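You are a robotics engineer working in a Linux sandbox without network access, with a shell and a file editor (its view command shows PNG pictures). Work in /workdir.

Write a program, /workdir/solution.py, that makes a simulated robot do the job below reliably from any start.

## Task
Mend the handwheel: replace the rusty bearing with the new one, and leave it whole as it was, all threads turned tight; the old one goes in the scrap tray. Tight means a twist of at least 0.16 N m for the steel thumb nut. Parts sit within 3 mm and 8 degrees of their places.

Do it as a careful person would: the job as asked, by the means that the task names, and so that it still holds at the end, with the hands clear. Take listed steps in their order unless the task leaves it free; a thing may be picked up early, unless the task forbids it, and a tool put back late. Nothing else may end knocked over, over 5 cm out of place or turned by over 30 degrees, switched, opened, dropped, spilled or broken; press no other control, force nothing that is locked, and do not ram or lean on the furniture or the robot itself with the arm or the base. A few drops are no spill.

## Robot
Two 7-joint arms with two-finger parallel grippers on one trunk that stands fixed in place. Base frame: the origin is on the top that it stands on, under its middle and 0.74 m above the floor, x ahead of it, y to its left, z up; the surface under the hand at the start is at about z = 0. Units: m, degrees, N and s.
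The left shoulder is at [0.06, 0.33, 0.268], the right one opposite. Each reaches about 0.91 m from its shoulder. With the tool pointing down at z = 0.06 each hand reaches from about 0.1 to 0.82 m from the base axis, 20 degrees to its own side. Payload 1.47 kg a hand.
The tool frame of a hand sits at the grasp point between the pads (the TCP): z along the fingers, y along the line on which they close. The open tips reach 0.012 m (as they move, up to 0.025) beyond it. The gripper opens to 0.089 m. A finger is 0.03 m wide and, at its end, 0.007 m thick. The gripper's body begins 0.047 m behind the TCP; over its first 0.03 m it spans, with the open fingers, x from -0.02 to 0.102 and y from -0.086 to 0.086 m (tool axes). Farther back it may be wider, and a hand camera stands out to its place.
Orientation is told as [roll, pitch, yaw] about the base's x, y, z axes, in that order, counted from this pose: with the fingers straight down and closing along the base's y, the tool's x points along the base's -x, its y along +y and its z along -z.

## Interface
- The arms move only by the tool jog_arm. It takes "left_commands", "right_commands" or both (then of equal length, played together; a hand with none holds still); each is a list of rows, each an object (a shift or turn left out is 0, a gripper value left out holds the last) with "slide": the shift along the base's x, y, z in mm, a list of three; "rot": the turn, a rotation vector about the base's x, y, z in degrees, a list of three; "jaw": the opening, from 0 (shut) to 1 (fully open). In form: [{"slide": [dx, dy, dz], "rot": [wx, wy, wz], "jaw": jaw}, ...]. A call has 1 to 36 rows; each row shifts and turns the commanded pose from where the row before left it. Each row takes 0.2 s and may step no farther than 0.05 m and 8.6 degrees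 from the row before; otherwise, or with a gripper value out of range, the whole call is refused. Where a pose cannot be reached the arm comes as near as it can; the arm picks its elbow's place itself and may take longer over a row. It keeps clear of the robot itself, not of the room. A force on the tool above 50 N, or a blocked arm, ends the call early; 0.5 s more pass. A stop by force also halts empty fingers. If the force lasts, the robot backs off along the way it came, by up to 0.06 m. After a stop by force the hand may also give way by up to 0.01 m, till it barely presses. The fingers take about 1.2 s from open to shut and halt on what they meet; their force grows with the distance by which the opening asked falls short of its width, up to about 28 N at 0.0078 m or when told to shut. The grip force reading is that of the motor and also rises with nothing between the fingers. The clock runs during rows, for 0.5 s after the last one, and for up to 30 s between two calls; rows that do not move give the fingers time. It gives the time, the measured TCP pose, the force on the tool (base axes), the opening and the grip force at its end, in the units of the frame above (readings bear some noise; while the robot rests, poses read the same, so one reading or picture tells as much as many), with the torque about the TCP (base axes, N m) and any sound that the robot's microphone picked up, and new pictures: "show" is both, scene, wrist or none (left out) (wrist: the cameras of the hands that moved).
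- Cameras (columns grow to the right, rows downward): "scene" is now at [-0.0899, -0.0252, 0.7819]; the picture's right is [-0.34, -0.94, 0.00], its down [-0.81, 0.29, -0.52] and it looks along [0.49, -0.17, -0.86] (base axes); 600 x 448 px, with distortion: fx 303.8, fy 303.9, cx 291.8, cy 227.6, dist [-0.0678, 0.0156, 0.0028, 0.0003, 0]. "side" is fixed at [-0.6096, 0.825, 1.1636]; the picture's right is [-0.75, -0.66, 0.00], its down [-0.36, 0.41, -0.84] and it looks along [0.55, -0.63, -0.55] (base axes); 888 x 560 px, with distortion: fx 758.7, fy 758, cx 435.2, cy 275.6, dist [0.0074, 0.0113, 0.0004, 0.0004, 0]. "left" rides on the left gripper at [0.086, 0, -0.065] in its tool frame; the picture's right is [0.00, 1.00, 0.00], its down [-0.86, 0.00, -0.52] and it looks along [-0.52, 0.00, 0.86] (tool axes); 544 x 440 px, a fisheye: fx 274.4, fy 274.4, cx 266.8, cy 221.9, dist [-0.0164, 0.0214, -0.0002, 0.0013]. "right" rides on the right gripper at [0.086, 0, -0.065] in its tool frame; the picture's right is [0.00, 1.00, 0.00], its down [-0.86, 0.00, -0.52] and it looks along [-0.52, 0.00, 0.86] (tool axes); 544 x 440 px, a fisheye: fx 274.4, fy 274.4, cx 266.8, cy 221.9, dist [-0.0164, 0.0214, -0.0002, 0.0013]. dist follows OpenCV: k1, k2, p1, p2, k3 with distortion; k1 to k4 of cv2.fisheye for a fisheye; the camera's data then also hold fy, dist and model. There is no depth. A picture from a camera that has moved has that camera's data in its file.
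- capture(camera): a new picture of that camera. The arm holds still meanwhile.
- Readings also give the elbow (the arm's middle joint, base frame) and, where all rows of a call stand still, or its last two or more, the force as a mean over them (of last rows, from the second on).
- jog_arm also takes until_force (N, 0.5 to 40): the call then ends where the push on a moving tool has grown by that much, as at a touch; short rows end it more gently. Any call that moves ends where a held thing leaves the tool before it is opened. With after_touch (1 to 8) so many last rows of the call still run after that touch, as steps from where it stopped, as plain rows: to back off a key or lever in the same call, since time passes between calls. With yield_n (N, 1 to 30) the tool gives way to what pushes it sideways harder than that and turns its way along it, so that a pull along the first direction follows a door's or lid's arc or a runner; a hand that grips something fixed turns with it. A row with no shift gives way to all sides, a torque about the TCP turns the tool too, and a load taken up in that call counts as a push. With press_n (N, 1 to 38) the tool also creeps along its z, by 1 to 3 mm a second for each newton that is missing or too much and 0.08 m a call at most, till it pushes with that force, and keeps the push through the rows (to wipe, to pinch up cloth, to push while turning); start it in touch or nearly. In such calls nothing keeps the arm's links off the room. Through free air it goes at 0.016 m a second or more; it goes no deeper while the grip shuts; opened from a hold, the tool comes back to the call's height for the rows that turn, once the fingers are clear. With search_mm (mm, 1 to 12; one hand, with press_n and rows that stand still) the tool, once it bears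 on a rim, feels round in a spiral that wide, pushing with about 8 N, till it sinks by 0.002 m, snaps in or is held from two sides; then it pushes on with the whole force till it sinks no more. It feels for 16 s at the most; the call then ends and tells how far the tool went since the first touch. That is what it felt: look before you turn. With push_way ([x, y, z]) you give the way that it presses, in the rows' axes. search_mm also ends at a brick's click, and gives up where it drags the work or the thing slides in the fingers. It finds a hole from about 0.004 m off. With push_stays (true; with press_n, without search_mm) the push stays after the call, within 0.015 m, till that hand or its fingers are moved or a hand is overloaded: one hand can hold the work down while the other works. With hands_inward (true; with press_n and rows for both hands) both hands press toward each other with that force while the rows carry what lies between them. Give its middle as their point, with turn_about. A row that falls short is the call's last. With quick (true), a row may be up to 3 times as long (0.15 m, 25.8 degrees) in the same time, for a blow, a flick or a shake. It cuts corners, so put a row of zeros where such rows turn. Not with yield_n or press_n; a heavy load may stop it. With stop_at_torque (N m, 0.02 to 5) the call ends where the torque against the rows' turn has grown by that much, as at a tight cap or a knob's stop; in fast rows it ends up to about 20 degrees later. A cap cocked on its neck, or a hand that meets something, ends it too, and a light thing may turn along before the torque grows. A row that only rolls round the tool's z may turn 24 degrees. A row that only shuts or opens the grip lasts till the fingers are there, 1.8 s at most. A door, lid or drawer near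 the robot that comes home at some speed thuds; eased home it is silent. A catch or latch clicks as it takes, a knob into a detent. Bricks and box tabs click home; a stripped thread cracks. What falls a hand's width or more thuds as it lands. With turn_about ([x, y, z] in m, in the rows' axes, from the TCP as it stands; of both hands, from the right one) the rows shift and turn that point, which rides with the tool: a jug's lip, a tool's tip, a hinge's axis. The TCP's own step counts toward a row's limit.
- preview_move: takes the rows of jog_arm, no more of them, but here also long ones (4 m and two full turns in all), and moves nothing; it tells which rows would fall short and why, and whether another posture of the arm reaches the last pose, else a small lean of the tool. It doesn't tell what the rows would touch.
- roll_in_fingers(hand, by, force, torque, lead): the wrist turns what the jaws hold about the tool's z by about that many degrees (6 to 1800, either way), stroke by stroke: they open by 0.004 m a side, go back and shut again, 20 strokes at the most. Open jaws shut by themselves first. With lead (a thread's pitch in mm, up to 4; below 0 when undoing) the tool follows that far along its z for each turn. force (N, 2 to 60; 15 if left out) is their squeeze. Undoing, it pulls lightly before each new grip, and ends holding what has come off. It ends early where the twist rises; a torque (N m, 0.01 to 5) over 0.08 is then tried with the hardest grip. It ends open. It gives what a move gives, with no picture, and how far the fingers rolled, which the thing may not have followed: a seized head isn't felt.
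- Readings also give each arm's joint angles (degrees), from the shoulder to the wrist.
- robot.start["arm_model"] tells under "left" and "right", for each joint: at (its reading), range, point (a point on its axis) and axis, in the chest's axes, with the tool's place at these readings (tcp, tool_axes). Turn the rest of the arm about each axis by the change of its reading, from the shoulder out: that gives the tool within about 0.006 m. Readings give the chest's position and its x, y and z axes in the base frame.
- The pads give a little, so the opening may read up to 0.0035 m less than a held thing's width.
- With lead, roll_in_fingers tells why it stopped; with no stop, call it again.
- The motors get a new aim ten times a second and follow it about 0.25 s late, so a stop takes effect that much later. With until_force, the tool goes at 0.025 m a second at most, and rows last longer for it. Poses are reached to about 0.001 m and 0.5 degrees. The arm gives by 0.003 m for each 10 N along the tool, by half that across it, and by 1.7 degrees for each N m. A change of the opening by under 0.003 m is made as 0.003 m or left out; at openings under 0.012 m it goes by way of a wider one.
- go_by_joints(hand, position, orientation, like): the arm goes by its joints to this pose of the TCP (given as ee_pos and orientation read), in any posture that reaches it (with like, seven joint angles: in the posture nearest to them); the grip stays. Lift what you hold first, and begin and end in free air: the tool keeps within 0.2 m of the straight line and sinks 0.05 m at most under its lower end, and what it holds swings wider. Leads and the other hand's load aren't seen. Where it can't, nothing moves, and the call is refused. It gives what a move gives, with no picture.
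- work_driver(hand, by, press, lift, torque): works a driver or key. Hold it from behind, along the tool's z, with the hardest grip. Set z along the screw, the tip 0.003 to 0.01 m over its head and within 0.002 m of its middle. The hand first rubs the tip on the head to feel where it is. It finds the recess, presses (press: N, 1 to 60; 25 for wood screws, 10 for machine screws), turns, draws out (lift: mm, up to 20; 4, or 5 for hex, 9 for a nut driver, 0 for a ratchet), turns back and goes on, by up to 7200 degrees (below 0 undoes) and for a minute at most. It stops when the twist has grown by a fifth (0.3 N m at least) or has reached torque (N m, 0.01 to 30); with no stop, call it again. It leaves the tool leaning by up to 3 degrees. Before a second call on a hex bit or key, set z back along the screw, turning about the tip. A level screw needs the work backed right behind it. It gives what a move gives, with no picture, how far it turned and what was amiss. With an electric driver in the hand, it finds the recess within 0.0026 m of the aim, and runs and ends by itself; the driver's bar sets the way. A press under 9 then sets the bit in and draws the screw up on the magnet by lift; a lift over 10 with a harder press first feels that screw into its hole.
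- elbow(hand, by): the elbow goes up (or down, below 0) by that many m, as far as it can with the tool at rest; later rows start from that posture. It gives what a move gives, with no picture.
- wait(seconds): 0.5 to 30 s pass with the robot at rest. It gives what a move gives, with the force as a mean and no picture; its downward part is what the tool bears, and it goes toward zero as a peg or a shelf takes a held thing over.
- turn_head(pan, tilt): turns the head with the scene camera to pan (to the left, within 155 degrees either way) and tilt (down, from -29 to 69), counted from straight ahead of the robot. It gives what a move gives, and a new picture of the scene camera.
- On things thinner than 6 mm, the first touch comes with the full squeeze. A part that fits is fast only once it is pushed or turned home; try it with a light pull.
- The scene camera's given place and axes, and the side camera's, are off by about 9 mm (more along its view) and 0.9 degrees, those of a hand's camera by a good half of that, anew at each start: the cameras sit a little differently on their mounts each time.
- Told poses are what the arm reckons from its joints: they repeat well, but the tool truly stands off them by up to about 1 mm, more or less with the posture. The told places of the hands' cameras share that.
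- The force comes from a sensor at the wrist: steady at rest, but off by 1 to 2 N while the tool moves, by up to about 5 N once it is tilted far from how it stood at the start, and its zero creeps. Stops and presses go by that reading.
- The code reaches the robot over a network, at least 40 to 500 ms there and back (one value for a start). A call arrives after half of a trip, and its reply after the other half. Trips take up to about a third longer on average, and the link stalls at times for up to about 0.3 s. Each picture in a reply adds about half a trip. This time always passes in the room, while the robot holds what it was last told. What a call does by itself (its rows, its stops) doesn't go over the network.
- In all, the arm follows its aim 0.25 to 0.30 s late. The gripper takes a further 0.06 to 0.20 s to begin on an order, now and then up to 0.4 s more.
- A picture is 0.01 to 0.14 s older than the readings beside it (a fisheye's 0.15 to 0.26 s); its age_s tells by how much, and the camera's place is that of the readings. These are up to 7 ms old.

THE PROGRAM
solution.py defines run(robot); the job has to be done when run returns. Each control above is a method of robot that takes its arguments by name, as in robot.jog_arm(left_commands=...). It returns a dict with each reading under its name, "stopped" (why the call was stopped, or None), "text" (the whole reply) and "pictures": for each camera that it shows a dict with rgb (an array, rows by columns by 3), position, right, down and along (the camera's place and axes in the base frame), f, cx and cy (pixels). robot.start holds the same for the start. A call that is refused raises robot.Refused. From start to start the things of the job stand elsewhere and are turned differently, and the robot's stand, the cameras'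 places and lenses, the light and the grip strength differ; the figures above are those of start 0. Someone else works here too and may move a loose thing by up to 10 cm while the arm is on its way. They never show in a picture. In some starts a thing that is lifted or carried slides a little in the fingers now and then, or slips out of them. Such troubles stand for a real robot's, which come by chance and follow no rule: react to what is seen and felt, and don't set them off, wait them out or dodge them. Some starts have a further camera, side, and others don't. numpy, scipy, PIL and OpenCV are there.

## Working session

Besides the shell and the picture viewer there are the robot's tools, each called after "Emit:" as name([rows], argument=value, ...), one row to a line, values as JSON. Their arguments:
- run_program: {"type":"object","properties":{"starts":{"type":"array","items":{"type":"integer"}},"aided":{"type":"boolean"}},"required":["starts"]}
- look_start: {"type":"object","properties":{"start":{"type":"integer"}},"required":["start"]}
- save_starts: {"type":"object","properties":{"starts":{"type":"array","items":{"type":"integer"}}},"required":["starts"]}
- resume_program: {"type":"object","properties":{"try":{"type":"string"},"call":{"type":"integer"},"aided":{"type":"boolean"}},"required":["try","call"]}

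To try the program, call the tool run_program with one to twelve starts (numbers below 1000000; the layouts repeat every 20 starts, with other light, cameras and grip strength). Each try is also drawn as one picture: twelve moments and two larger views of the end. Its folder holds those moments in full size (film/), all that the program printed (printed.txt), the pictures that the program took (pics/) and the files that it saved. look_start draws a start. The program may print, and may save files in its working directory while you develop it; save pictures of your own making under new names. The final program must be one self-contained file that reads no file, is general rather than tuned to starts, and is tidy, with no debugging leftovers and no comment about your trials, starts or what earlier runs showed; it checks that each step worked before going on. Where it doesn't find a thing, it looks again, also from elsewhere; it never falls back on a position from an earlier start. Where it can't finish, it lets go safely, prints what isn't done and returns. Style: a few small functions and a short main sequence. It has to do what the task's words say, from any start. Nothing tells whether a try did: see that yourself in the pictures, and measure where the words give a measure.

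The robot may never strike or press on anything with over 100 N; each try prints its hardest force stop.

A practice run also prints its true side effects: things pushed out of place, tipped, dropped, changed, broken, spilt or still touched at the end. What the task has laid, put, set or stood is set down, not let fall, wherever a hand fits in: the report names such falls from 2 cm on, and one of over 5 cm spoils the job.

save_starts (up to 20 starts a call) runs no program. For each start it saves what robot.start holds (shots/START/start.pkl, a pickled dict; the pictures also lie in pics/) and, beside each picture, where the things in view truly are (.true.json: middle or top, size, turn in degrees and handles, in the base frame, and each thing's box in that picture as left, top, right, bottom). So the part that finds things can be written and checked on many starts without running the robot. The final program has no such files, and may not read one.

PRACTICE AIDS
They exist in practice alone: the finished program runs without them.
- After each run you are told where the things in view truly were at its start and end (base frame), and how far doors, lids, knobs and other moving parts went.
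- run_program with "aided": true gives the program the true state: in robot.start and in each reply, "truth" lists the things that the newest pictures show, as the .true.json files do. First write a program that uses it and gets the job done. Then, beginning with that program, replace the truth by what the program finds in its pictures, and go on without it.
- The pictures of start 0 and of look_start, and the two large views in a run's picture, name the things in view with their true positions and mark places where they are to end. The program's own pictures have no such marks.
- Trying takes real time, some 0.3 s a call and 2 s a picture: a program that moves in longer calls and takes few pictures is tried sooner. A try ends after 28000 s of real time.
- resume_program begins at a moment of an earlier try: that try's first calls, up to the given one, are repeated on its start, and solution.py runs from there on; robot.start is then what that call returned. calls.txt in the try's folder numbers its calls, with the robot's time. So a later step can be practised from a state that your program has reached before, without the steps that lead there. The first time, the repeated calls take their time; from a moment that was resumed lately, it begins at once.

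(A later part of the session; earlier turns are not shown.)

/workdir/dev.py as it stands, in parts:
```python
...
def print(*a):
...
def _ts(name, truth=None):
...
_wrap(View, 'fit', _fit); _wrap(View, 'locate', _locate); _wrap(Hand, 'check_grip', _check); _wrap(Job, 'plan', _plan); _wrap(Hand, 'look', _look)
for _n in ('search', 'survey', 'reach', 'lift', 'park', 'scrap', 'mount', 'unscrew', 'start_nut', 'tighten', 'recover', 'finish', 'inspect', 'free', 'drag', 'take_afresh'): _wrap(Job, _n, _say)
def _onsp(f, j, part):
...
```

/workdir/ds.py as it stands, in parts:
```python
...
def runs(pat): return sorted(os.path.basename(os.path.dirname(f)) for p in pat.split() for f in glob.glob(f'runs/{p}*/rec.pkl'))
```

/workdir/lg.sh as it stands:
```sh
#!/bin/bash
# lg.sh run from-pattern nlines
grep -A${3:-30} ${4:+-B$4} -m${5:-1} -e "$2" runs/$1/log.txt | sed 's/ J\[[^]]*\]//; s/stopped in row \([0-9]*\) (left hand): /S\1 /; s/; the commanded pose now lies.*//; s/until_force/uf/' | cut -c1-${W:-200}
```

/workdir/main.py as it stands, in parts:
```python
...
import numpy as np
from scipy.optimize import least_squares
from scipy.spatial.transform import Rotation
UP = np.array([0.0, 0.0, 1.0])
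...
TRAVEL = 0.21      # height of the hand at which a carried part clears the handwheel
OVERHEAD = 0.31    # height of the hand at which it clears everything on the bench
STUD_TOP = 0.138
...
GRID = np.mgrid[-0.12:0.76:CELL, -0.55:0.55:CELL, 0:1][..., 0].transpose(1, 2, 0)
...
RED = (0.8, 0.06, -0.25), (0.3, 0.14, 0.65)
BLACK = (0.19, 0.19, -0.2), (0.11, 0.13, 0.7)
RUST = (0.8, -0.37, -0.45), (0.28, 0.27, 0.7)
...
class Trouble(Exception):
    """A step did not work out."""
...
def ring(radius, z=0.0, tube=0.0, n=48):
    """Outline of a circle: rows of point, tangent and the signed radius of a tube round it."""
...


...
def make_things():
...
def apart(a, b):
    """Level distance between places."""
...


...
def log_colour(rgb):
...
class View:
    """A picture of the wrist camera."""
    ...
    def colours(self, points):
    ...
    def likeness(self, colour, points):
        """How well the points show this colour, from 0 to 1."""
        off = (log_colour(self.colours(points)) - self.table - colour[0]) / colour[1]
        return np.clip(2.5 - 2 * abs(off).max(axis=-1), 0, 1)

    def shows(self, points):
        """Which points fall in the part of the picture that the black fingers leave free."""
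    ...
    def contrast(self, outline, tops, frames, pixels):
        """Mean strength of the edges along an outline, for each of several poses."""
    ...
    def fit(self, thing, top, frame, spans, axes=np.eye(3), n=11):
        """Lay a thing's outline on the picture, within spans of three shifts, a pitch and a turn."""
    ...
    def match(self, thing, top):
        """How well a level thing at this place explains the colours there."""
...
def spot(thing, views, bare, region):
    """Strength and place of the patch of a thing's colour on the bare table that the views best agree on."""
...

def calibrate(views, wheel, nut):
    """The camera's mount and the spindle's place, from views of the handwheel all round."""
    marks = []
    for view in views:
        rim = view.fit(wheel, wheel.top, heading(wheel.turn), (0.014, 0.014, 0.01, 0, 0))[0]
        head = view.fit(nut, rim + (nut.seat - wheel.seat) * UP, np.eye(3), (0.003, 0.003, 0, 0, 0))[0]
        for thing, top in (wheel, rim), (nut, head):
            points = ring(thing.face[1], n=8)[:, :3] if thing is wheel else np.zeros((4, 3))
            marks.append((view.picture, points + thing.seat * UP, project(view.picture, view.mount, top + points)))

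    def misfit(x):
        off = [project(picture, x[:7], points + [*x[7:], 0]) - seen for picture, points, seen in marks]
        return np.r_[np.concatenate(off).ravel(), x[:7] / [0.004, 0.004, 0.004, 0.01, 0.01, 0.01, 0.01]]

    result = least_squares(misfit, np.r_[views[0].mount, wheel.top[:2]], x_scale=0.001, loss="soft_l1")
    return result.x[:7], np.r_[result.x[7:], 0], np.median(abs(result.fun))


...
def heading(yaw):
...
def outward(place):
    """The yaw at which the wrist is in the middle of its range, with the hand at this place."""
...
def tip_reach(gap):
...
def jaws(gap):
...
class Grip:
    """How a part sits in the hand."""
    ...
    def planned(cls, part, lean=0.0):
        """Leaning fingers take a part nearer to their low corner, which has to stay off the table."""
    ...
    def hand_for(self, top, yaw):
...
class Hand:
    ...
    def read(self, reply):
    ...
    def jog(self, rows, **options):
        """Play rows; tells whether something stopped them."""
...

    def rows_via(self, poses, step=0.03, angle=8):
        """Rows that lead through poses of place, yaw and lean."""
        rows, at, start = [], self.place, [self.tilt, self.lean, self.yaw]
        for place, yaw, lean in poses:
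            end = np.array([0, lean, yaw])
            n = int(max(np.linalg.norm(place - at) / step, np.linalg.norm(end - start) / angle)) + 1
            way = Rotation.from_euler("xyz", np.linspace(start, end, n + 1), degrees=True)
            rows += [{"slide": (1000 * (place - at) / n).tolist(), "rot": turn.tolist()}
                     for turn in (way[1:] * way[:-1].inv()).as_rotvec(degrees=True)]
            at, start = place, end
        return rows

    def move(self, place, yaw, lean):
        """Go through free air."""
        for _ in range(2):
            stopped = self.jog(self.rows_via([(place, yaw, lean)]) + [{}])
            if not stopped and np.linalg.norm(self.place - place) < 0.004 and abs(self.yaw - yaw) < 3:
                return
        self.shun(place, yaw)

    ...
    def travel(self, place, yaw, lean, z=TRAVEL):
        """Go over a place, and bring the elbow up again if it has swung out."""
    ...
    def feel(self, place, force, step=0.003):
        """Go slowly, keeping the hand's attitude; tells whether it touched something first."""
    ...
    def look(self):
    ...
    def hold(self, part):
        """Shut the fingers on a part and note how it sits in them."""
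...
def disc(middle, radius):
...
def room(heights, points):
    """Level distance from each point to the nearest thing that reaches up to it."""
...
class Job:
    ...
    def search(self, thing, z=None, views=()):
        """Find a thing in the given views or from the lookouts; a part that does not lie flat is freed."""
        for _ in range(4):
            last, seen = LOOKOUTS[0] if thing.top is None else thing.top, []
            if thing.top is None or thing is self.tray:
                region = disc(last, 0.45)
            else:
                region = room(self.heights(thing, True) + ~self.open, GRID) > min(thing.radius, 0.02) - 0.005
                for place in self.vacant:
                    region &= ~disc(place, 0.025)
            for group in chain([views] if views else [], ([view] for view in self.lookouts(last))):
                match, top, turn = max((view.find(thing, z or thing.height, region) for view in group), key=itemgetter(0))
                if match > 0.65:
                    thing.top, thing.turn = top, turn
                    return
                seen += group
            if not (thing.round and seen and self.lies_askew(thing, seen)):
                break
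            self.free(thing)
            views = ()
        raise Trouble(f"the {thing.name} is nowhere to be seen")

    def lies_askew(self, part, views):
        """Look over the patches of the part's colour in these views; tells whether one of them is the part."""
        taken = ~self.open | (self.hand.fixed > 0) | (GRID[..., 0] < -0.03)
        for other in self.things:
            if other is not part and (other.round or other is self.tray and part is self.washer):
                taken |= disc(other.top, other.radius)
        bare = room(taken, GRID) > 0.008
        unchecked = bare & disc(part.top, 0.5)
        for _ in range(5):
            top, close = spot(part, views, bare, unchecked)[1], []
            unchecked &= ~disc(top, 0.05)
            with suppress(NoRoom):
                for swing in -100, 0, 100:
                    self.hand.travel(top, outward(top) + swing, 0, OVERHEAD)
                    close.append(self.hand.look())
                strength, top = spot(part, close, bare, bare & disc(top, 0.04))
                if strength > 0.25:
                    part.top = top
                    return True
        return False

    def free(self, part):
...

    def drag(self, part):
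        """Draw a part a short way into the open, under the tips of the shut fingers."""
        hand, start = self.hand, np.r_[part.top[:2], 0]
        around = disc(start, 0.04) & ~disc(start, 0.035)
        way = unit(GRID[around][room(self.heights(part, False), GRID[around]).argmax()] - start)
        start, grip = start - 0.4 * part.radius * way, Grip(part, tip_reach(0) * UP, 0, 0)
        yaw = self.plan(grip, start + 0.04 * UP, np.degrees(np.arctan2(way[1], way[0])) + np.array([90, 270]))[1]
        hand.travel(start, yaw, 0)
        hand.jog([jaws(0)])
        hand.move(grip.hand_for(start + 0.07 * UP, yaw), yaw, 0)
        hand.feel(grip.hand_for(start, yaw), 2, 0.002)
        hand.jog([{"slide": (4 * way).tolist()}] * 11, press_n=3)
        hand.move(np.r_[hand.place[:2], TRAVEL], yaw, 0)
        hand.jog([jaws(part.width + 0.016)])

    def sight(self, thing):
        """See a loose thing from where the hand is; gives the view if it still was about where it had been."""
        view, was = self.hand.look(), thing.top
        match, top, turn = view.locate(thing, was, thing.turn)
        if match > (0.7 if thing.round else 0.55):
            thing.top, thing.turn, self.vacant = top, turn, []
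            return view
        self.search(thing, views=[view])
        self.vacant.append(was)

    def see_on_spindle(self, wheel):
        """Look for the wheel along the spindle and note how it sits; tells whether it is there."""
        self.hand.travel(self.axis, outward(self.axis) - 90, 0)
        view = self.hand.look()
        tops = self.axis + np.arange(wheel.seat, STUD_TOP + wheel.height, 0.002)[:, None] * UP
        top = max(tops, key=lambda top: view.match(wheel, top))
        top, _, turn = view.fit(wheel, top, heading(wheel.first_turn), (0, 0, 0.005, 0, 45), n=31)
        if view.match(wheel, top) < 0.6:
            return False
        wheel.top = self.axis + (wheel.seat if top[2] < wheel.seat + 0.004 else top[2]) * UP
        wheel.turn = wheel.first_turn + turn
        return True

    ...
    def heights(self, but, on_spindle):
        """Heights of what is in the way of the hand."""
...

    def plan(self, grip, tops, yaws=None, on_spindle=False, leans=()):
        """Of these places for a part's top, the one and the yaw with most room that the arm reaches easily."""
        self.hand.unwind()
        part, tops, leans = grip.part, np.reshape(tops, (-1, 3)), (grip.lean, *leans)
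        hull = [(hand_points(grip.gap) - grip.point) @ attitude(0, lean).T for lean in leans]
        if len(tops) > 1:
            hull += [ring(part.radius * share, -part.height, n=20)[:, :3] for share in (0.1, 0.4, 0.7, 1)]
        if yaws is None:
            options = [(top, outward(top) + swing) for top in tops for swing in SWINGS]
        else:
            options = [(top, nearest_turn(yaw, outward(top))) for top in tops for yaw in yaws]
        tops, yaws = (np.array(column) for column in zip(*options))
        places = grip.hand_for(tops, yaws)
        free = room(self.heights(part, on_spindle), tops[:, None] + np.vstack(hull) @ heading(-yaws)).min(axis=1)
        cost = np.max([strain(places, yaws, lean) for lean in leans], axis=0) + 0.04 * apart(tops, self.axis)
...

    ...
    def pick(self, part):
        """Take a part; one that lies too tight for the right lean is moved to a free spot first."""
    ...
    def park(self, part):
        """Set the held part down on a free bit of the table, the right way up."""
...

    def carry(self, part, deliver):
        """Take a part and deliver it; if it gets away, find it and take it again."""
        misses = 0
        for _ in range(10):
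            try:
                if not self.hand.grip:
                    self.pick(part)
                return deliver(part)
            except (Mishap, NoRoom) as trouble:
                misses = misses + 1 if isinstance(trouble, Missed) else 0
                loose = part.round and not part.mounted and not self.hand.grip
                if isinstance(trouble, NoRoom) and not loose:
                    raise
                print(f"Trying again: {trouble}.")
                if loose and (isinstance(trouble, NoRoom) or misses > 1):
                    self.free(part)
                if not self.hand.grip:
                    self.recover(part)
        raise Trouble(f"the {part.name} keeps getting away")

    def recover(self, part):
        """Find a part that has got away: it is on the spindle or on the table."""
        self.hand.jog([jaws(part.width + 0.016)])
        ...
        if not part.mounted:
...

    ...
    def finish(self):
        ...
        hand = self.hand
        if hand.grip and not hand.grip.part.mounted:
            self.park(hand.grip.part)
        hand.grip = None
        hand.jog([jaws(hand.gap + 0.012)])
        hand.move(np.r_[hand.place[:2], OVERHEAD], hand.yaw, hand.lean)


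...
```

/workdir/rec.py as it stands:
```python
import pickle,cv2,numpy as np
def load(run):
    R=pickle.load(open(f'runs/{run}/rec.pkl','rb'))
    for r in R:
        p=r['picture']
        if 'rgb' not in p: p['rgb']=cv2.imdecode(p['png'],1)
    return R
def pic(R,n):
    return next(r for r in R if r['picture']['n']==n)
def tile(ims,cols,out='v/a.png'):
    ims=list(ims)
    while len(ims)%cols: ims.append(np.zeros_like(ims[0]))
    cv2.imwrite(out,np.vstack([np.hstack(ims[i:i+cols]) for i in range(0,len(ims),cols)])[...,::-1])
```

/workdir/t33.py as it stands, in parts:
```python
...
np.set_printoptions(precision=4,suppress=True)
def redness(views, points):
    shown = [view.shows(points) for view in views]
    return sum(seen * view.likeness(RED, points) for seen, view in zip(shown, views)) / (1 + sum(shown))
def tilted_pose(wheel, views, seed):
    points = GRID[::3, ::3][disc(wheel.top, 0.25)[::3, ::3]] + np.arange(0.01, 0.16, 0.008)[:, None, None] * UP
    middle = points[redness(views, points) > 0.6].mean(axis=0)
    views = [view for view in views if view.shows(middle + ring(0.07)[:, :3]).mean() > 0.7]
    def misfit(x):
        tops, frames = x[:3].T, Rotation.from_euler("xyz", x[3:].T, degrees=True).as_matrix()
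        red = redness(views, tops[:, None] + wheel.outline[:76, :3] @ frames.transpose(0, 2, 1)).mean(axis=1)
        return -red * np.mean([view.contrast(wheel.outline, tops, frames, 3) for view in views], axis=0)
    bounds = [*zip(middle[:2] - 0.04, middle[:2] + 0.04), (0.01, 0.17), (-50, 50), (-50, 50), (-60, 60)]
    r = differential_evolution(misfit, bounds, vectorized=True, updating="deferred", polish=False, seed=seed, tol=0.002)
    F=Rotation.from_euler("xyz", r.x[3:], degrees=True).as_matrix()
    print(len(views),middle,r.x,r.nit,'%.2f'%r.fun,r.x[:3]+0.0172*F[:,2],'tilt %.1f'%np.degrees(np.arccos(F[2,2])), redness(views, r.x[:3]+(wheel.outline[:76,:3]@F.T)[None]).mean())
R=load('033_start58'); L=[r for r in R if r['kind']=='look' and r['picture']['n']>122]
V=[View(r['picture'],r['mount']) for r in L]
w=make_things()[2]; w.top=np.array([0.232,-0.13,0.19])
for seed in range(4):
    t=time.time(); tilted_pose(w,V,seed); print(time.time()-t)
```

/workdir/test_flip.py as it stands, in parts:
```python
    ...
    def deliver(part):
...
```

```bash
cd /workdir && cat > p34.py <<'EOF'
s=open('main.py').read()
def rep(a,b):
    global s
    assert s.count(a)==1,(s.count(a),a)
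    s=s.replace(a,b)
rep("from scipy.optimize import least_squares","from scipy.optimize import differential_evolution, least_squares")
rep("BLACK = (0.19, 0.19, -0.2), (0.11, 0.13, 0.7)","BLACK = (0.19, 0.19, -0.1), (0.1, 0.12, 0.8)")
rep('''        """How well the points show this colour, from 0 to 1."""
        off = (log_colour(self.colours(points)) - self.table - colour[0]) / colour[1]
''','''        """How well the points show this colour, from 0 to 1; an overexposed red or blue is not counted."""
        rgb = self.colours(points)
        off = (log_colour(rgb) - self.table - colour[0]) / colour[1]
        off[..., :2] *= rgb[..., ::2] < 245
''')
rep('''        if match > (0.7 if thing.round else 0.55):
''','''        if match > (0.45 if apart(top, was) < 0.002 else 0.7 if thing.round else 0.55):
''')
rep('''def calibrate(views, wheel, nut):''','''def redness(views, points):
    """How well the views agree that the points are red."""
    shown = [view.shows(points) for view in views]
    return sum(seen * view.likeness(RED, points) for seen, view in zip(shown, views)) / (1 + sum(shown))


def tilted_pose(wheel, views):
    """Match, place and axes of the wheel near its noted place, whichever way it leans."""
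    def misfit(x):
        tops, frames = x[:3].T, Rotation.from_euler("xyz", x[3:].T, degrees=True).as_matrix()
        edges = np.mean([view.contrast(wheel.outline, tops, frames, 3) for view in views], axis=0)
        return -edges * redness(views, tops[:, None] + wheel.outline[:, :3] @ frames.transpose(0, 2, 1)).mean(axis=1)

    bounds = [*((middle - 0.04, middle + 0.04) for middle in wheel.top[:2]), (0.01, 0.17), (-55, 55), (-55, 55), (-70, 70)]
    x = differential_evolution(misfit, bounds, vectorized=True, updating="deferred", polish=False, seed=0, tol=0.002).x
    frame = Rotation.from_euler("xyz", x[3:], degrees=True).as_matrix()
    return redness(views, x[:3] + wheel.outline[None, :, :3] @ frame.T).mean(), x[:3], frame


def calibrate(views, wheel, nut):''')
rep('''    def rows_via(self, poses, step=0.03, angle=8):''','''    def rows_via(self, poses, step=0.03, angle=8, tilt=0):''')
rep("end = np.array([0, lean, yaw])","end = np.array([tilt, lean, yaw])")
rep('''    def move(self, place, yaw, lean):''','''    def move(self, place, yaw, lean, tilt=0):''')
rep("self.rows_via([(place, yaw, lean)]) + [{}]","self.rows_via([(place, yaw, lean)], tilt=tilt) + [{}]")
rep('''            if not (thing.round and seen and self.lies_askew(thing, seen)):
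                break
            self.free(thing)
            views = ()
        raise Trouble(f"the {thing.name} is nowhere to be seen")

    def lies_askew(self, part, views):
        """Look over the patches of the part's colour in these views; tells whether one of them is the part."""
''','''            put_right = self.free_askew if thing.round else self.level_wheel
            if thing.top is None or thing is self.tray or not (seen and put_right(thing, seen)):
                break
            views = ()
        raise Trouble(f"the {thing.name} is nowhere to be seen")

    def views_round(self, place):
        """Views of a place from above, from three sides as far as the arm gets there."""
        views = []
        for swing in -100, 0, 100:
            with suppress(NoRoom):
                self.hand.travel(place, outward(place) + swing, 0, OVERHEAD)
                views.append(self.hand.look())
        return views

    def level_wheel(self, wheel, views):
        """If the wheel hangs or leans askew, take it square to its hub and set it down flat; tells whether it did."""
        hand, layers = self.hand, np.arange(0.01, 0.16, 0.008)[:, None, None] * UP
        points = GRID[::3, ::3][disc(wheel.top, 0.25)[::3, ::3]] + layers
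        red = redness(views, points)
        wheel.top = points[red >= 0.75 * red.max()].mean(axis=0)
        views = views + self.views_round(wheel.top)
        views.sort(key=lambda view: -view.shows(wheel.top + ring(0.08)[None, :, :3]).mean())
        match, wheel.top, frame = tilted_pose(wheel, views[:6])
        spokes = sorted((frame @ heading(turn) for turn in (0, 120, 240)), key=itemgetter((2, 0)))
        for spoke, side in product(spokes if match > 0.4 else [], (1, -1)):
            tilt, lean, yaw = Rotation.from_matrix(spoke * [side, side, 1]).as_euler("xyz", degrees=True)
            grip = Grip(wheel, Grip.planned(wheel).point * [side, 1, 1], lean, wheel.width + 0.016)
            try:
                yaw = self.plan(grip, wheel.top, [yaw], on_spindle=apart(wheel.top, self.axis) < wheel.radius)[1]
            except NoRoom:
                continue
            place = wheel.top - spoke * [-side, side, -1] @ grip.point
            hand.travel(place + 0.08 * frame[:, 2], yaw, lean, OVERHEAD)
            hand.move(place + 0.08 * frame[:, 2], yaw, lean, tilt)
            hand.feel(place, 4)
            hand.hold(wheel)
            hand.grip.lean = 0
            hand.feel(np.r_[place[:2], TRAVEL], 12, 0.005)
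            hand.move(np.r_[place[:2], OVERHEAD], yaw, 0)
            self.park(wheel)
            return True
        return False

    def free_askew(self, part, views):
        """Look over the patches of the part's colour in these views and free it; tells whether it was there."""
''')
rep('''            top, close = spot(part, views, bare, unchecked)[1], []
            unchecked &= ~disc(top, 0.05)
            with suppress(NoRoom):
                for swing in -100, 0, 100:
                    self.hand.travel(top, outward(top) + swing, 0, OVERHEAD)
                    close.append(self.hand.look())
                strength, top = spot(part, close, bare, bare & disc(top, 0.04))
                if strength > 0.25:
                    part.top = top
                    return True
        return False
''','''            top = spot(part, views, bare, unchecked)[1]
            unchecked &= ~disc(top, 0.05)
            close = self.views_round(top)
            strength, top = spot(part, close, bare, bare & disc(top, 0.04)) if close else (0, top)
            if strength > 0.25:
                part.top = top
                self.free(part)
                return True
        return False
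''')
a=s.index("    def drag(self, part):"); b=s.index("    def sight(self, thing):")
s=s[:a]+'''    def drag(self, part):
        """Draw a part a short way into the open, under the tips of the shut fingers or their low corner."""
        hand, foot, ways = self.hand, np.r_[part.top[:2], 0], heading(np.arange(0, 360, 15))[..., 0]
        rays = foot + np.linspace(0.01, 0.05, 5)[:, None, None] * ways
        way = ways[room(self.heights(part, False), rays).sum(axis=0).argmax()]
        for ignore, lean in (0, 0), (0, 30), (0, 45), (0.02, 30), (0.02, 0), (0.04, 0):
            start = foot if lean else foot - 0.4 * part.radius * way
            grip = Grip(part, np.array([-0.015 if lean else 0, 0, tip_reach(0)]), lean, 0)
            try:
                yaw = self.plan(grip, start + part.height * UP, ignore=ignore)[1]
            except NoRoom:
                continue
            hand.travel(grip.hand_for(start, yaw), yaw, lean)
            hand.jog([jaws(0)])
            hand.move(grip.hand_for(start + 0.07 * UP, yaw), yaw, lean)
            hand.feel(grip.hand_for(start, yaw), 2, 0.002)
            hand.jog([{"slide": (4 * way).tolist()}] * 11, press_n=3, push_way=[0, 0, -1])
            hand.move(np.r_[hand.place[:2], TRAVEL], yaw, lean)
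            return hand.jog([jaws(part.width + 0.016)])
        raise Trouble(f"the {part.name} lies out of the fingers' reach")

'''+s[b:]
rep('''    def plan(self, grip, tops, yaws=None, on_spindle=False, leans=()):
        """Of these places for a part's top, the one and the yaw with most room that the arm reaches easily."""
''','''    def plan(self, grip, tops, yaws=None, on_spindle=False, leans=(), ignore=0):
        """Of these places for a part's top, the one and the yaw with most room that the arm reaches easily.

        The hand needs room at the further leans too; things lower than the height to ignore do not count.
        """
''')
rep('''        places = grip.hand_for(tops, yaws)
        free = room(self.heights(part, on_spindle), tops''','''        places, heights = grip.hand_for(tops, yaws), self.heights(part, on_spindle)
        free = room(heights * (heights > ignore), tops''')
a=s.index("    def carry(self, part, deliver):"); b=s.index("    def recover(self, part):")
s=s[:a]+'''    def carry(self, part, deliver):
        """Take a part and deliver it; if it gets away, find it and take it again."""
        hand, misses, cornered = self.hand, 0, False
        for attempt in range(10):
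            try:
                if cornered:
                    self.free(part)
                if attempt and not hand.grip:
                    self.recover(part)
                if not hand.grip:
                    self.pick(part)
                return deliver(part)
            except (Mishap, NoRoom) as trouble:
                misses = misses + 1 if isinstance(trouble, Missed) else 0
                loose = part.round and not part.mounted and not hand.grip
                cornered = loose and (isinstance(trouble, NoRoom) or misses > 1)
                if isinstance(trouble, NoRoom) and not cornered:
                    raise
                print(f"Trying again: {trouble}.")
        raise Trouble(f"the {part.name} keeps getting away")

'''+s[b:]
rep('''        if hand.grip and not hand.grip.part.mounted:
            self.park(hand.grip.part)
        hand.grip = None
''','''        with suppress(Trouble):
            if hand.grip and not hand.grip.part.mounted:
                self.park(hand.grip.part)
        if hand.grip:
            hand.feel(np.r_[hand.place[:2], 0], 3)
        hand.grip = None
''')
open('main.py','w').write(s)
EOF
python3 p34.py && python3 -c "import main" && cat > t34.py <<'EOF'
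# see_on_spindle from OVERHEAD, on survey views
from ds import *
np.set_printoptions(precision=4,suppress=True)
for run in runs('033'):
    R=load(run); L=[r for r in R if r['kind']=='look']; mount=L[-1]['mount']
    V=[View(r['picture'],mount) for r in L if r['lean']<5][:7]
    w=make_things()[2]; T={t.name:t for t in make_things()}
    ax=[l for l in open(f'runs/{run}/log.txt') if l.startswith(' CAL')][-1].split('[')[3].split(']')[0].split()
    axis=np.array([float(x) for x in ax]); out=[]
    for view in V[0],V[1],V[6]:
        tops = axis + np.arange(w.seat, STUD_TOP + w.height, 0.002)[:, None] * UP
        top = max(tops, key=lambda top: view.match(w, top))
        top, _, turn = view.fit(w, top, heading(0), (0, 0, 0.005, 0, 45), n=31)
        out.append('%.1f %.1f m%.2f'%((top[2]-w.seat)*1000,turn,view.match(w,top)))
    print(run,out)
EOF
python3 t34.py
```

```text
033_start54 ['0.0 0.2 m0.99', '-0.8 -0.5 m0.99', '0.3 0.0 m1.00']
033_start55 ['-0.2 -0.2 m0.99', '-0.4 -0.3 m0.98', '0.2 -0.2 m0.99']
033_start56 ['0.2 0.5 m0.99', '-0.7 0.0 m0.99', '0.1 0.5 m0.99']
033_start57 ['0.2 0.0 m0.99', '-0.1 -0.5 m0.98', '0.3 0.0 m0.99']
033_start58 ['-0.7 0.2 m0.99', '-0.7 0.3 m0.99', '-0.1 0.5 m1.00']
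033_start59 ['-0.9 0.5 m0.99', '-0.1 0.9 m0.99', '-0.1 0.5 m0.97']
033_start60 ['0.0 0.5 m0.99', '-0.3 0.3 m0.99', '0.6 0.7 m1.00']
033_start61 ['-0.2 -0.2 m0.99', '-0.8 -0.2 m0.99', '-0.1 0.0 m1.00']
033_start62 ['-0.9 -0.2 m0.99', '-0.4 -0.5 m0.98', '0.1 -0.2 m0.97']
033_start63 ['-0.5 -0.5 m0.99', '-0.9 -0.2 m0.98', '0.1 -0.3 m1.00']
033_start64 ['1.1 -0.5 m0.99', '-0.9 -0.7 m0.99', '-0.0 -0.2 m0.99']
033_start65 ['-0.3 -0.2 m0.99', '0.6 -0.2 m0.98', '-0.0 0.0 m1.00']
```

```bash
cd /workdir && sed -i 's/self.hand.travel(self.axis, outward(self.axis) - 90, 0)/self.hand.travel(self.axis, outward(self.axis) - 90, 0, OVERHEAD)/' main.py && sed -i "s/'free', 'drag', 'take_afresh')/'free', 'drag', 'take_afresh', 'level_wheel')/" dev.py && cat >> dev.py <<'EOF'
_tilted_pose = tilted_pose
def tilted_pose(w, views):
    r = _tilted_pose(w, views); print(' TILTED m%.2f' % r[0], r[1], r[1] + 0.0172 * r[2][:, 2], 'tilt %.1f' % np.degrees(np.arccos(r[2][2, 2])), *{_ts('wheel', v.picture['truth']) for v in views}); return r
EOF
cat main.py dev.py > solution.py && python3 -c "import ast;ast.parse(open('solution.py').read())"
```

```text
(no output)
```

Emit:
run_program(starts=[56,58,61,62,35,46], aided=true)

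```text
start 56: the program ran to its end; ended at 646 s after 370 calls; force stops 0; side effects: none; picture: runs/034_start56/film.png
truly, at the start (base frame, m): new bearing middle [0.228, -0.106, 0.007], turned 142.0 degrees; graduated dial middle [0.282, 0.07, 0.086], turned -90.0 degrees; red handwheel middle [0.282, 0.07, 0.13], turned -90.0 degrees; brass washer middle [0.282, 0.07, 0.125], turned -90.0 degrees; steel thumb nut middle [0.282, 0.07, 0.136], turned -90.0 degrees; rusty bearing middle [0.282, 0.07, 0.057], turned -90.0 degrees; scrap tray top [0.452, -0.12, 0.004], turned 90.0 degrees; scrap tray middle [0.452, -0.12, 0.012], turned -90.0 degrees; handwheel leaflet middle [0.595, 0.181, 0.133], turned -82.0 degrees
truly, at the end (base frame, m): new bearing middle [0.282, 0.07, 0.057], turned 176.0 degrees; graduated dial middle [0.282, 0.07, 0.086], turned -91.0 degrees; red handwheel middle [0.282, 0.07, 0.13], turned -89.0 degrees; brass washer middle [0.282, 0.069, 0.125], turned -89.0 degrees; steel thumb nut middle [0.282, 0.07, 0.136], turned -42.0 degrees; rusty bearing middle [0.454, -0.122, 0.011], turned 60.0 degrees; scrap tray top [0.452, -0.12, 0.004], turned 90.0 degrees; scrap tray middle [0.452, -0.12, 0.012], turned -90.0 degrees; handwheel leaflet middle [0.595, 0.181, 0.133], turned -82.0 degrees

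start 58: the program ran to its end; ended at 687 s after 440 calls; force stops 0; side effects: none; picture: runs/034_start58/film.png
truly, at the start (base frame, m): new bearing middle [0.324, -0.06, 0.007], turned 106.0 degrees; graduated dial middle [0.232, -0.13, 0.086], turned -90.0 degrees; red handwheel middle [0.232, -0.13, 0.13], turned -90.0 degrees; brass washer middle [0.232, -0.13, 0.125], turned -90.0 degrees; steel thumb nut middle [0.232, -0.13, 0.136], turned -90.0 degrees; rusty bearing middle [0.232, -0.13, 0.057], turned -90.0 degrees; scrap tray top [0.31, -0.261, 0.004], turned -78.0 degrees; handwheel leaflet middle [0.533, -0.059, 0.133], turned -88.0 degrees; scrap tray middle [0.31, -0.261, 0.012], turned 102.0 degrees; short spacer middle [0.282, 0.245, 0.012], turned -90.0 degrees
truly, at the end (base frame, m): new bearing middle [0.232, -0.13, 0.057], turned 77.0 degrees; graduated dial middle [0.232, -0.13, 0.086], turned -89.0 degrees; red handwheel middle [0.232, -0.13, 0.13], turned -90.0 degrees; brass washer middle [0.232, -0.131, 0.125], turned -88.0 degrees; steel thumb nut middle [0.232, -0.13, 0.136], turned -60.0 degrees; rusty bearing middle [0.31, -0.262, 0.011], turned -87.0 degrees; scrap tray top [0.31, -0.261, 0.004], turned -78.0 degrees; scrap tray middle [0.31, -0.261, 0.012], turned 102.0 degrees; handwheel leaflet middle [0.533, -0.059, 0.133], turned -88.0 degrees
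Trying again: the collar slipped out of the fingers.
Trying again: the wheel slipped out of the fingers.

start 61: the program ran to its end; ended at 712 s after 374 calls; force stops 0; side effects: none; picture: runs/034_start61/film.png
truly, at the start (base frame, m): new bearing middle [0.222, -0.287, 0.007], turned -160.0 degrees; graduated dial middle [0.232, -0.08, 0.086], turned -90.0 degrees; red handwheel middle [0.232, -0.08, 0.13], turned -90.0 degrees; brass washer middle [0.232, -0.08, 0.125], turned -90.0 degrees; steel thumb nut middle [0.232, -0.08, 0.136], turned -90.0 degrees; rusty bearing middle [0.232, -0.08, 0.057], turned -90.0 degrees; scrap tray top [0.402, -0.27, 0.004], turned 90.0 degrees; handwheel leaflet middle [0.583, -0.143, 0.133], turned -93.0 degrees; scrap tray middle [0.402, -0.27, 0.012], turned -90.0 degrees
truly, at the end (base frame, m): new bearing middle [0.232, -0.08, 0.057], turned -167.0 degrees; graduated dial middle [0.232, -0.08, 0.086], turned -89.0 degrees; red handwheel middle [0.232, -0.08, 0.13], turned -90.0 degrees; brass washer middle [0.232, -0.081, 0.125], turned -88.0 degrees; steel thumb nut middle [0.232, -0.08, 0.136], turned -60.0 degrees; rusty bearing middle [0.404, -0.27, 0.011], turned 68.0 degrees; scrap tray top [0.402, -0.27, 0.004], turned 90.0 degrees; scrap tray middle [0.402, -0.27, 0.012], turned -90.0 degrees; handwheel leaflet middle [0.583, -0.143, 0.133], turned -93.0 degrees

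start 62: the program ran to its end; ended at 656 s after 390 calls; force stops 0; side effects: none; picture: runs/034_start62/film.png
truly, at the start (base frame, m): new bearing middle [0.364, -0.016, 0.007], turned 108.0 degrees; graduated dial middle [0.282, 0.07, 0.086], turned -90.0 degrees; red handwheel middle [0.282, 0.07, 0.13], turned -90.0 degrees; brass washer middle [0.282, 0.07, 0.125], turned -90.0 degrees; steel thumb nut middle [0.282, 0.07, 0.136], turned -90.0 degrees; rusty bearing middle [0.282, 0.07, 0.057], turned -90.0 degrees; scrap tray top [0.452, -0.12, 0.004], turned 90.0 degrees; handwheel leaflet middle [0.548, 0.182, 0.133], turned -89.0 degrees; scrap tray middle [0.452, -0.12, 0.012], turned -90.0 degrees; short spacer middle [0.332, 0.445, 0.012], turned -90.0 degrees; brass gear middle [0.242, 0.46, 0.012], turned -90.0 degrees
truly, at the end (base frame, m): new bearing middle [0.282, 0.07, 0.057], turned -72.0 degrees; graduated dial middle [0.282, 0.07, 0.086], turned -92.0 degrees; red handwheel middle [0.282, 0.07, 0.13], turned -91.0 degrees; brass washer middle [0.282, 0.069, 0.125], turned -89.0 degrees; steel thumb nut middle [0.282, 0.07, 0.136], turned -39.0 degrees; rusty bearing middle [0.452, -0.12, 0.011], turned 30.0 degrees; scrap tray top [0.452, -0.12, 0.004], turned 90.0 degrees; handwheel leaflet middle [0.548, 0.182, 0.133], turned -89.0 degrees; scrap tray middle [0.452, -0.12, 0.012], turned -90.0 degrees
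Trying again: the new bearing slipped out of the fingers.

start 35: the program ran to its end; ended at 760 s after 475 calls; force stops 0; side effects: none; picture: runs/034_start35/film.png
truly, at the start (base frame, m): new bearing middle [0.339, 0.042, 0.007], turned 160.0 degrees; graduated dial middle [0.232, 0.12, 0.086], turned -90.0 degrees; red handwheel middle [0.232, 0.12, 0.13], turned -90.0 degrees; brass washer middle [0.232, 0.12, 0.125], turned -90.0 degrees; steel thumb nut middle [0.232, 0.12, 0.136], turned -90.0 degrees; rusty bearing middle [0.232, 0.12, 0.057], turned -90.0 degrees; scrap tray top [0.22, -0.091, 0.004], turned -24.0 degrees; handwheel leaflet middle [0.538, 0.019, 0.133], turned -79.0 degrees; scrap tray middle [0.22, -0.091, 0.012], turned 156.0 degrees
truly, at the end (base frame, m): new bearing middle [0.232, 0.12, 0.057], turned -54.0 degrees; black collar middle [0.289, 0.117, 0.014], turned -139.0 degrees; graduated dial middle [0.14, 0.012, 0.01], turned -57.0 degrees; red handwheel middle [0.319, 0.27, 0.034], turned -178.0 degrees; brass washer middle [0.379, -0.049, 0.003], turned 122.0 degrees; steel thumb nut middle [0.4, 0.349, 0.009], turned -101.0 degrees; rusty bearing middle [0.22, -0.09, 0.011], turned -48.0 degrees; scrap tray top [0.22, -0.091, 0.004], turned -24.0 degrees; handwheel leaflet middle [0.538, 0.019, 0.133], turned -79.0 degrees; short spacer middle [0.282, 0.495, 0.012], turned -90.0 degrees; scrap tray middle [0.22, -0.091, 0.012], turned 156.0 degrees
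Trying again: the collar slipped out of the fingers.
Trying again: the hand finds no room round the collar.
Trying again: the hand finds no room round the collar.
Trying again: the hand finds no room round the collar.
Trying again: the hand finds no room round the collar.
Trying again: the hand finds no room round the collar.
Trying again: the hand finds no room round the collar.
Trying again: the hand finds no room round the collar.
Trying again: the hand finds no room round the collar.
Trying again: the hand finds no room round the collar.
Stopped: the collar keeps getting away. Not done: put on the collar, put on the dial, put on the wheel, put on the washer, start the nut, tighten the nut, inspect the handwheel.

start 46: the program ran to its end; ended at 664 s after 412 calls; force stops 0; side effects: none; picture: runs/034_start46/film.png
truly, at the start (base frame, m): new bearing middle [0.238, -0.01, 0.007], turned -114.0 degrees; graduated dial middle [0.282, 0.07, 0.086], turned -90.0 degrees; red handwheel middle [0.282, 0.07, 0.13], turned -90.0 degrees; brass washer middle [0.282, 0.07, 0.125], turned -90.0 degrees; steel thumb nut middle [0.282, 0.07, 0.136], turned -90.0 degrees; rusty bearing middle [0.282, 0.07, 0.057], turned -90.0 degrees; scrap tray top [0.452, -0.12, 0.004], turned 90.0 degrees; scrap tray middle [0.452, -0.12, 0.012], turned -90.0 degrees; handwheel leaflet middle [0.623, 0.062, 0.133], turned -88.0 degrees; short spacer middle [0.332, 0.445, 0.012], turned -90.0 degrees
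truly, at the end (base frame, m): new bearing middle [0.282, 0.07, 0.057], turned 63.0 degrees; graduated dial middle [0.282, 0.07, 0.086], turned -95.0 degrees; red handwheel middle [0.282, 0.07, 0.13], turned -90.0 degrees; brass washer middle [0.282, 0.07, 0.125], turned -89.0 degrees; steel thumb nut middle [0.282, 0.07, 0.136], turned -40.0 degrees; rusty bearing middle [0.453, -0.119, 0.011], turned 60.0 degrees; scrap tray top [0.452, -0.12, 0.004], turned 90.0 degrees; scrap tray middle [0.452, -0.12, 0.012], turned -90.0 degrees; handwheel leaflet middle [0.623, 0.062, 0.133], turned -88.0 degrees
Trying again: the collar slipped out of the fingers.
Trying again: the collar slipped out of the fingers.
```

```bash
cd /workdir && W=260 ./lg.sh 034_start35 "Trying again: the collar slipped" 110 6 | grep -v "^ LOCATE" | head -90
```

```text
  #233 372s jog2  p[0.3479, 0.059, 0.0491] o[0.2, 0.2, 46.8] F[0.4, 0.2, -0.3] M[-0.02, 0.06, 0.0] g0.0456 
  #234 373s jog4 uf=5 p[0.3475, 0.0576, 0.0318] o[0.2, 0.2, 46.8] F[0.1, 0.1, -0.5] M[-0.01, 0.01, -0.01] g0.0456 
  #235 374s jog2 uf=4 p[0.3477, 0.0584, 0.0262] o[0.2, 0.2, 46.8] F[0.3, 0.0, 0.0] M[0.0, 0.04, 0.0] g0.0456 
  #236 376s jog1  jaw0.000 p[0.3474, 0.0585, 0.0261] o[0.1, 0.2, 46.8] F[0.1, -0.4, -0.4] M[0.03, 0.0, 0.0] g0.0301 
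== lift collar
  #237 378s jog8  p[0.3469, 0.0583, 0.1839] o[0.1, 0.2, 46.8] F[0.3, 0.2, -0.2] M[-0.04, 0.05, -0.01] g0.0000 S7 the held thing left the tool
Trying again: the collar slipped out of the fingers.
== recover collar
  #238 379s jog1  jaw0.046 p[0.3469, 0.0583, 0.1835] o[0.2, 0.2, 46.8] F[0.0, -0.1, -0.3] M[0.01, 0.0, -0.01] g0.0464 
== search collar
  #240 381s jog6  p[0.3476, 0.0587, 0.3107] o[-0.1, 0.1, 46.8] F[0.0, -0.3, -0.4] M[0.04, 0.0, -0.01] g0.0464 
  #241 383s jog5  p[0.3803, 0.0593, 0.3102] o[-0.3, 25.0, 49.6] F[0.3, -0.2, 0.0] M[-0.02, 0.03, -0.04] g0.0464 
  #244 385s jog5  p[0.2984, 0.0007, 0.3093] o[0.0, 25.0, 36.3] F[-0.1, 0.1, 0.0] M[-0.03, -0.03, -0.01] g0.0464 
  #247 387s jog8  p[0.3404, 0.1998, 0.3097] o[0.3, 24.9, 65.1] F[0.2, -0.1, -0.2] M[-0.01, -0.01, -0.03] g0.0464 
  #250 391s jog12  p[0.2991, -0.1205, 0.3104] o[-0.1, 25.0, 27.9] F[0.1, -0.3, 0.0] M[0.01, 0.01, -0.04] g0.0464 
  #253 393s jog5  p[0.2009, -0.1397, 0.3101] o[-0.2, 25.0, 17.0] F[0.2, 0.1, -0.6] M[-0.06, 0.07, -0.02] g0.0464 
  #256 395s jog8  p[0.3797, -0.24, 0.3097] o[0.3, 25.0, 28.9] F[0.1, -0.1, -0.7] M[-0.04, 0.05, -0.03] g0.0464 
  #259 401s jog23  p[0.4193, 0.4007, 0.3094] o[-0.1, 25.4, 101.2] F[0.3, -0.1, -0.7] M[-0.03, -0.02, -0.02] g0.0464 
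== reach collar 
  #261 402s jog1  jaw0.046 p[0.4193, 0.4002, 0.3095] o[-0.1, 25.4, 101.1] F[0.3, -0.1, -0.6] M[-0.04, -0.01, -0.02] g0.0464 
== reach collar 
  #262 403s jog1  jaw0.046 p[0.4193, 0.4002, 0.3095] o[-0.1, 25.4, 101.1] F[0.1, -0.3, -0.7] M[-0.02, -0.04, -0.01] g0.0464 
== reach collar 
  #263 404s jog1  jaw0.046 p[0.4193, 0.4002, 0.3095] o[-0.1, 25.4, 101.1] F[0.3, -0.1, -0.6] M[-0.03, -0.02, -0.03] g0.0464 
== reach collar 
  #264 405s jog1  jaw0.046 p[0.4193, 0.4002, 0.3095] o[-0.1, 25.4, 101.1] F[0.3, -0.3, -0.6] M[0.0, -0.02, -0.02] g0.0464 
Trying again: the hand finds no room round the collar.
== free collar
== drag collar
 PLAN collar [0.289  0.1151 0.012 ] yaw 257 swing 120 0.7s
  #267 407s jog5  p[0.419, 0.4001, 0.2096] o[-0.1, 25.4, 101.1] F[0.3, 0.0, -0.3] M[-0.03, -0.01, -0.03] g0.0464 
  #268 412s jog21  p[0.2891, 0.1159, 0.2102] o[0.2, 29.6, -103.2] F[0.2, -0.1, 0.0] M[0.03, 0.07, 0.03] g0.0464 
  #269 414s elb0 by=0.2 p[0.2893, 0.1163, 0.2102] o[0.2, 29.5, -103.2] F[0.3, 0.1, -0.4] M[0.02, 0.07, 0.02] g0.0464 left hand out of reach, approached as far as the arm can: row 1
  #270 415s jog1  jaw0.000 p[0.2893, 0.1163, 0.2101] o[0.1, 29.5, -103.3] F[0.5, 0.2, -0.3] M[0.0, 0.1, 0.04] g0.0000 
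  #271 417s jog5  p[0.2888, 0.115, 0.0994] o[0.0, 30.0, -103.3] F[-0.1, 0.0, -0.5] M[0.04, 0.03, 0.0] g0.0000 
  #272 422s jog36 uf=2 p[0.2891, 0.1148, 0.0565] o[0.0, 30.0, -103.3] F[0.2, -1.2, 0.1] M[0.07, 0.05, 0.05] g0.0000 S24 TOUCH
  #273 425s jog11 press_n=3 p[0.3329, 0.1158, 0.0444] o[0.0, 30.0, -103.3] F[0.3, 0.1, -0.2] M[0.0, 0.07, 0.02] g0.0000 
  #274 427s jog7  p[0.3326, 0.1153, 0.2096] o[0.3, 30.3, -102.9] F[0.3, -0.3, -0.3] M[0.07, 0.08, 0.03] g0.0000 
  #275 429s jog1  jaw0.046 p[0.3326, 0.1152, 0.2095] o[0.3, 30.3, -102.9] F[0.3, -0.4, -0.3] M[0.08, 0.07, 0.03] g0.0461 
== recover collar
  #276 430s jog1  jaw0.046 p[0.3326, 0.1152, 0.2095] o[0.3, 30.3, -102.9] F[0.2, -0.3, -0.2] M[0.05, 0.07, 0.02] g0.0461 
== search collar
  #278 431s jog5  p[0.3327, 0.1153, 0.3105] o[-0.1, 30.2, -103.2] F[0.2, -0.2, -0.4] M[0.06, 0.06, 0.01] g0.0461 
  #279 437s jog25  p[0.3402, 0.1994, 0.3104] o[-0.2, 25.1, 65.3] F[-0.5, -0.2, -0.3] M[0.0, -0.09, 0.0] g0.0461 
  #280 439s elb0 by=0.2 p[0.3404, 0.1997, 0.3101] o[-0.2, 25.0, 65.4] F[0.5, 0.4, 0.1] M[-0.08, 0.04, -0.04] g0.0461 left hand out of reach, approached as far as the arm can: row 1
== reach collar 
  #282 440s jog1  jaw0.046 p[0.3403, 0.1998, 0.3104] o[-0.2, 25.0, 65.4] F[0.4, 0.4, 0.1] M[-0.07, 0.02, -0.03] g0.0461 
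== reach collar 
  #283 441s jog1  jaw0.046 p[0.3403, 0.1998, 0.3104] o[-0.2, 25.0, 65.4] F[0.6, 0.4, 0.3] M[-0.06, 0.04, -0.04] g0.0461 
== reach collar 
  #284 442s jog1  jaw0.046 p[0.3403, 0.1998, 0.3104] o[-0.2, 25.0, 65.4] F[0.3, 0.4, 0.4] M[-0.05, 0.0, -0.02] g0.0461 
== reach collar 
  #285 442s jog1  jaw0.046 p[0.3403, 0.1998, 0.3104] o[-0.2, 25.0, 65.4] F[0.3, 0.6, 0.2] M[-0.09, 0.0, -0.01] g0.0461 
Trying again: the hand finds no room round the collar.
== free collar
== drag collar
 PLAN collar [0.2915 0.1177 0.012 ] yaw 257 swing 120 0.3s
  #288 445s jog5  p[0.3403, 0.1992, 0.2092] o[0.0, 25.0, 65.4] F[-0.2, 0.1, 0.1] M[-0.03, -0.07, 0.0] g0.0461 
  #289 450s jog26  p[0.293, 0.119, 0.2099] o[0.2, 30.0, -102.7] F[0.2, -0.4, 0.0] M[0.05, 0.07, 0.03] g0.0461 
  #290 452s elb0 by=0.2 p[0.2929, 0.1194, 0.2095] o[0.2, 29.9, -102.7] F[0.0, -0.2, 0.0] M[0.03, 0.05, 0.01] g0.0461 left hand out of reach, approached as far as the arm can: row 1
  #291 454s jog1  jaw0.000 p[0.2928, 0.1192, 0.2095] o[0.1, 29.9, -102.7] F[-0.3, -0.1, -0.2] M[0.04, 0.0, -0.01] g0.0000 
  #292 456s jog5  p[0.2915, 0.1183, 0.0994] o[-0.1, 30.0, -102.7] F[-0.2, -0.1, 0.3] M[0.0, 0.02, -0.01] g0.0000 
  #293 461s jog36 uf=2 p[0.2917, 0.1181, 0.0573] o[-0.1, 30.0, -102.7] F[0.4, -0.3, 0.0] M[0.04, 0.07, 0.02] g0.0000 S23 TOUCH
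  #294 464s jog11 press_n=3 p[0.3353, 0.1186, 0.0453] o[-0.1, 30.0, -102.7] F[-0.1, -0.3, 0.0] M[0.04, 0.03, 0.0] g0.0000 
  #295 466s jog7  p[0.3349, 0.1185, 0.21] o[0.2, 30.3, -102.3] F[-0.1, -0.4, 0.0] M[0.05, 0.03, 0.0] g0.0000 
  #296 467s jog1  jaw0.046 p[0.335, 0.1183, 0.2099] o[0.1, 30.3, -102.3] F[-0.2, -0.4, 0.0] M[0.05, 0.01, -0.01] g0.0456 
== recover collar
  #297 468s jog1  jaw0.046 p[0.335, 0.1183, 0.2099] o[0.1, 30.3, -102.3] F[0.1, -0.6, -0.3] M[0.11, 0.05, 0.01] g0.0456 
== search collar
  #299 470s jog5  p[0.3353, 0.1181, 0.3099] o[0.2, 30.2, -102.3] F[-0.1, -0.1, 0.0] M[0.02, 0.02, 0.0] g0.0456 
  #300 476s jog26  p[0.3402, 0.201, 0.3096] o[-0.4, 25.0, 65.1] F[-0.4, 0.0, 0.1] M[-0.03, -0.09, 0.01] g0.0456 
  #301 478s elb0 by=0.2 p[0.3402, 0.2006, 0.3098] o[-0.4, 24.8, 65.1] F[0.5, 0.3, -0.1] M[-0.07, 0.05, -0.04] g0.0456 left hand out of reach, approached as far as the arm can: row 1
  #304 480s jog6  p[0.3808, 0.0604, 0.3097] o[0.0, 25.3, 49.7] F[0.1, 0.4, 0.0] M[-0.08, 0.0, 0.0] g0.0456 
  #307 482s jog5  p[0.2998, -0.0001, 0.31] o[0.2, 24.9, 36.2] F[-0.1, 0.3, -0.1] M[-0.07, -0.02, 0.0] g0.0456 
  #310 484s jog5  p[0.2991, -0.1204, 0.3097] o[-0.2, 24.8, 28.2] F[0.1, 0.2, 0.0] M[-0.05, 0.0, -0.02] g0.0456 
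  #313 486s jog5  p[0.2, -0.1395, 0.311] o[0.1, 25.1, 16.7] F[-0.2, 0.0, 0.1] M[-0.02, -0.03, -0.02] g0.0456 
  #316 492s jog21  p[0.4208, 0.3996, 0.3086] o[0.2, 25.1, 101.0] F[0.0, 0.1, 0.0] M[-0.02, -0.06, 0.0] g0.0456 
== reach collar 
  #318 494s jog1  jaw0.046 p[0.4206, 0.4005, 0.3086] o[0.2, 25.1, 101.0] F[0.2, -0.3, -0.1] M[0.03, -0.02, -0.02] g0.0456 
== reach collar 
  #319 495s jog1  jaw0.046 p[0.4206, 0.4005, 0.3086] o[0.2, 25.1, 101.0] F[0.1, 0.0, -0.1] M[-0.01, -0.04, -0.01] g0.0456 
== reach collar 
  #320 496s jog1  jaw0.046 p[0.4206, 0.4005, 0.3086] o[0.2, 25.1, 101.0] F[0.0, -0.2, 0.1] M[0.02, -0.06, 0.01] g0.0456 
== reach collar 
  #321 496s jog1  jaw0.046 p[0.4206, 0.4005, 0.3086] o[0.2, 25.1, 101.0] F[0.0, -0.1, -0.1] M[-0.01, -0.05, -0.01] g0.0456 
Trying again: the hand finds no room round the collar.
== free collar
== drag collar
 PLAN collar [0.2945 0.1158 0.012 ] yaw 258 swing 120 0.5s
  #324 499s jog5  p[0.42, 0.4005, 0.21] o[-0.1, 24.8, 100.7] F[0.1, -0.1, 0.3] M[0.01, -0.04, -0.02] g0.0456 
```

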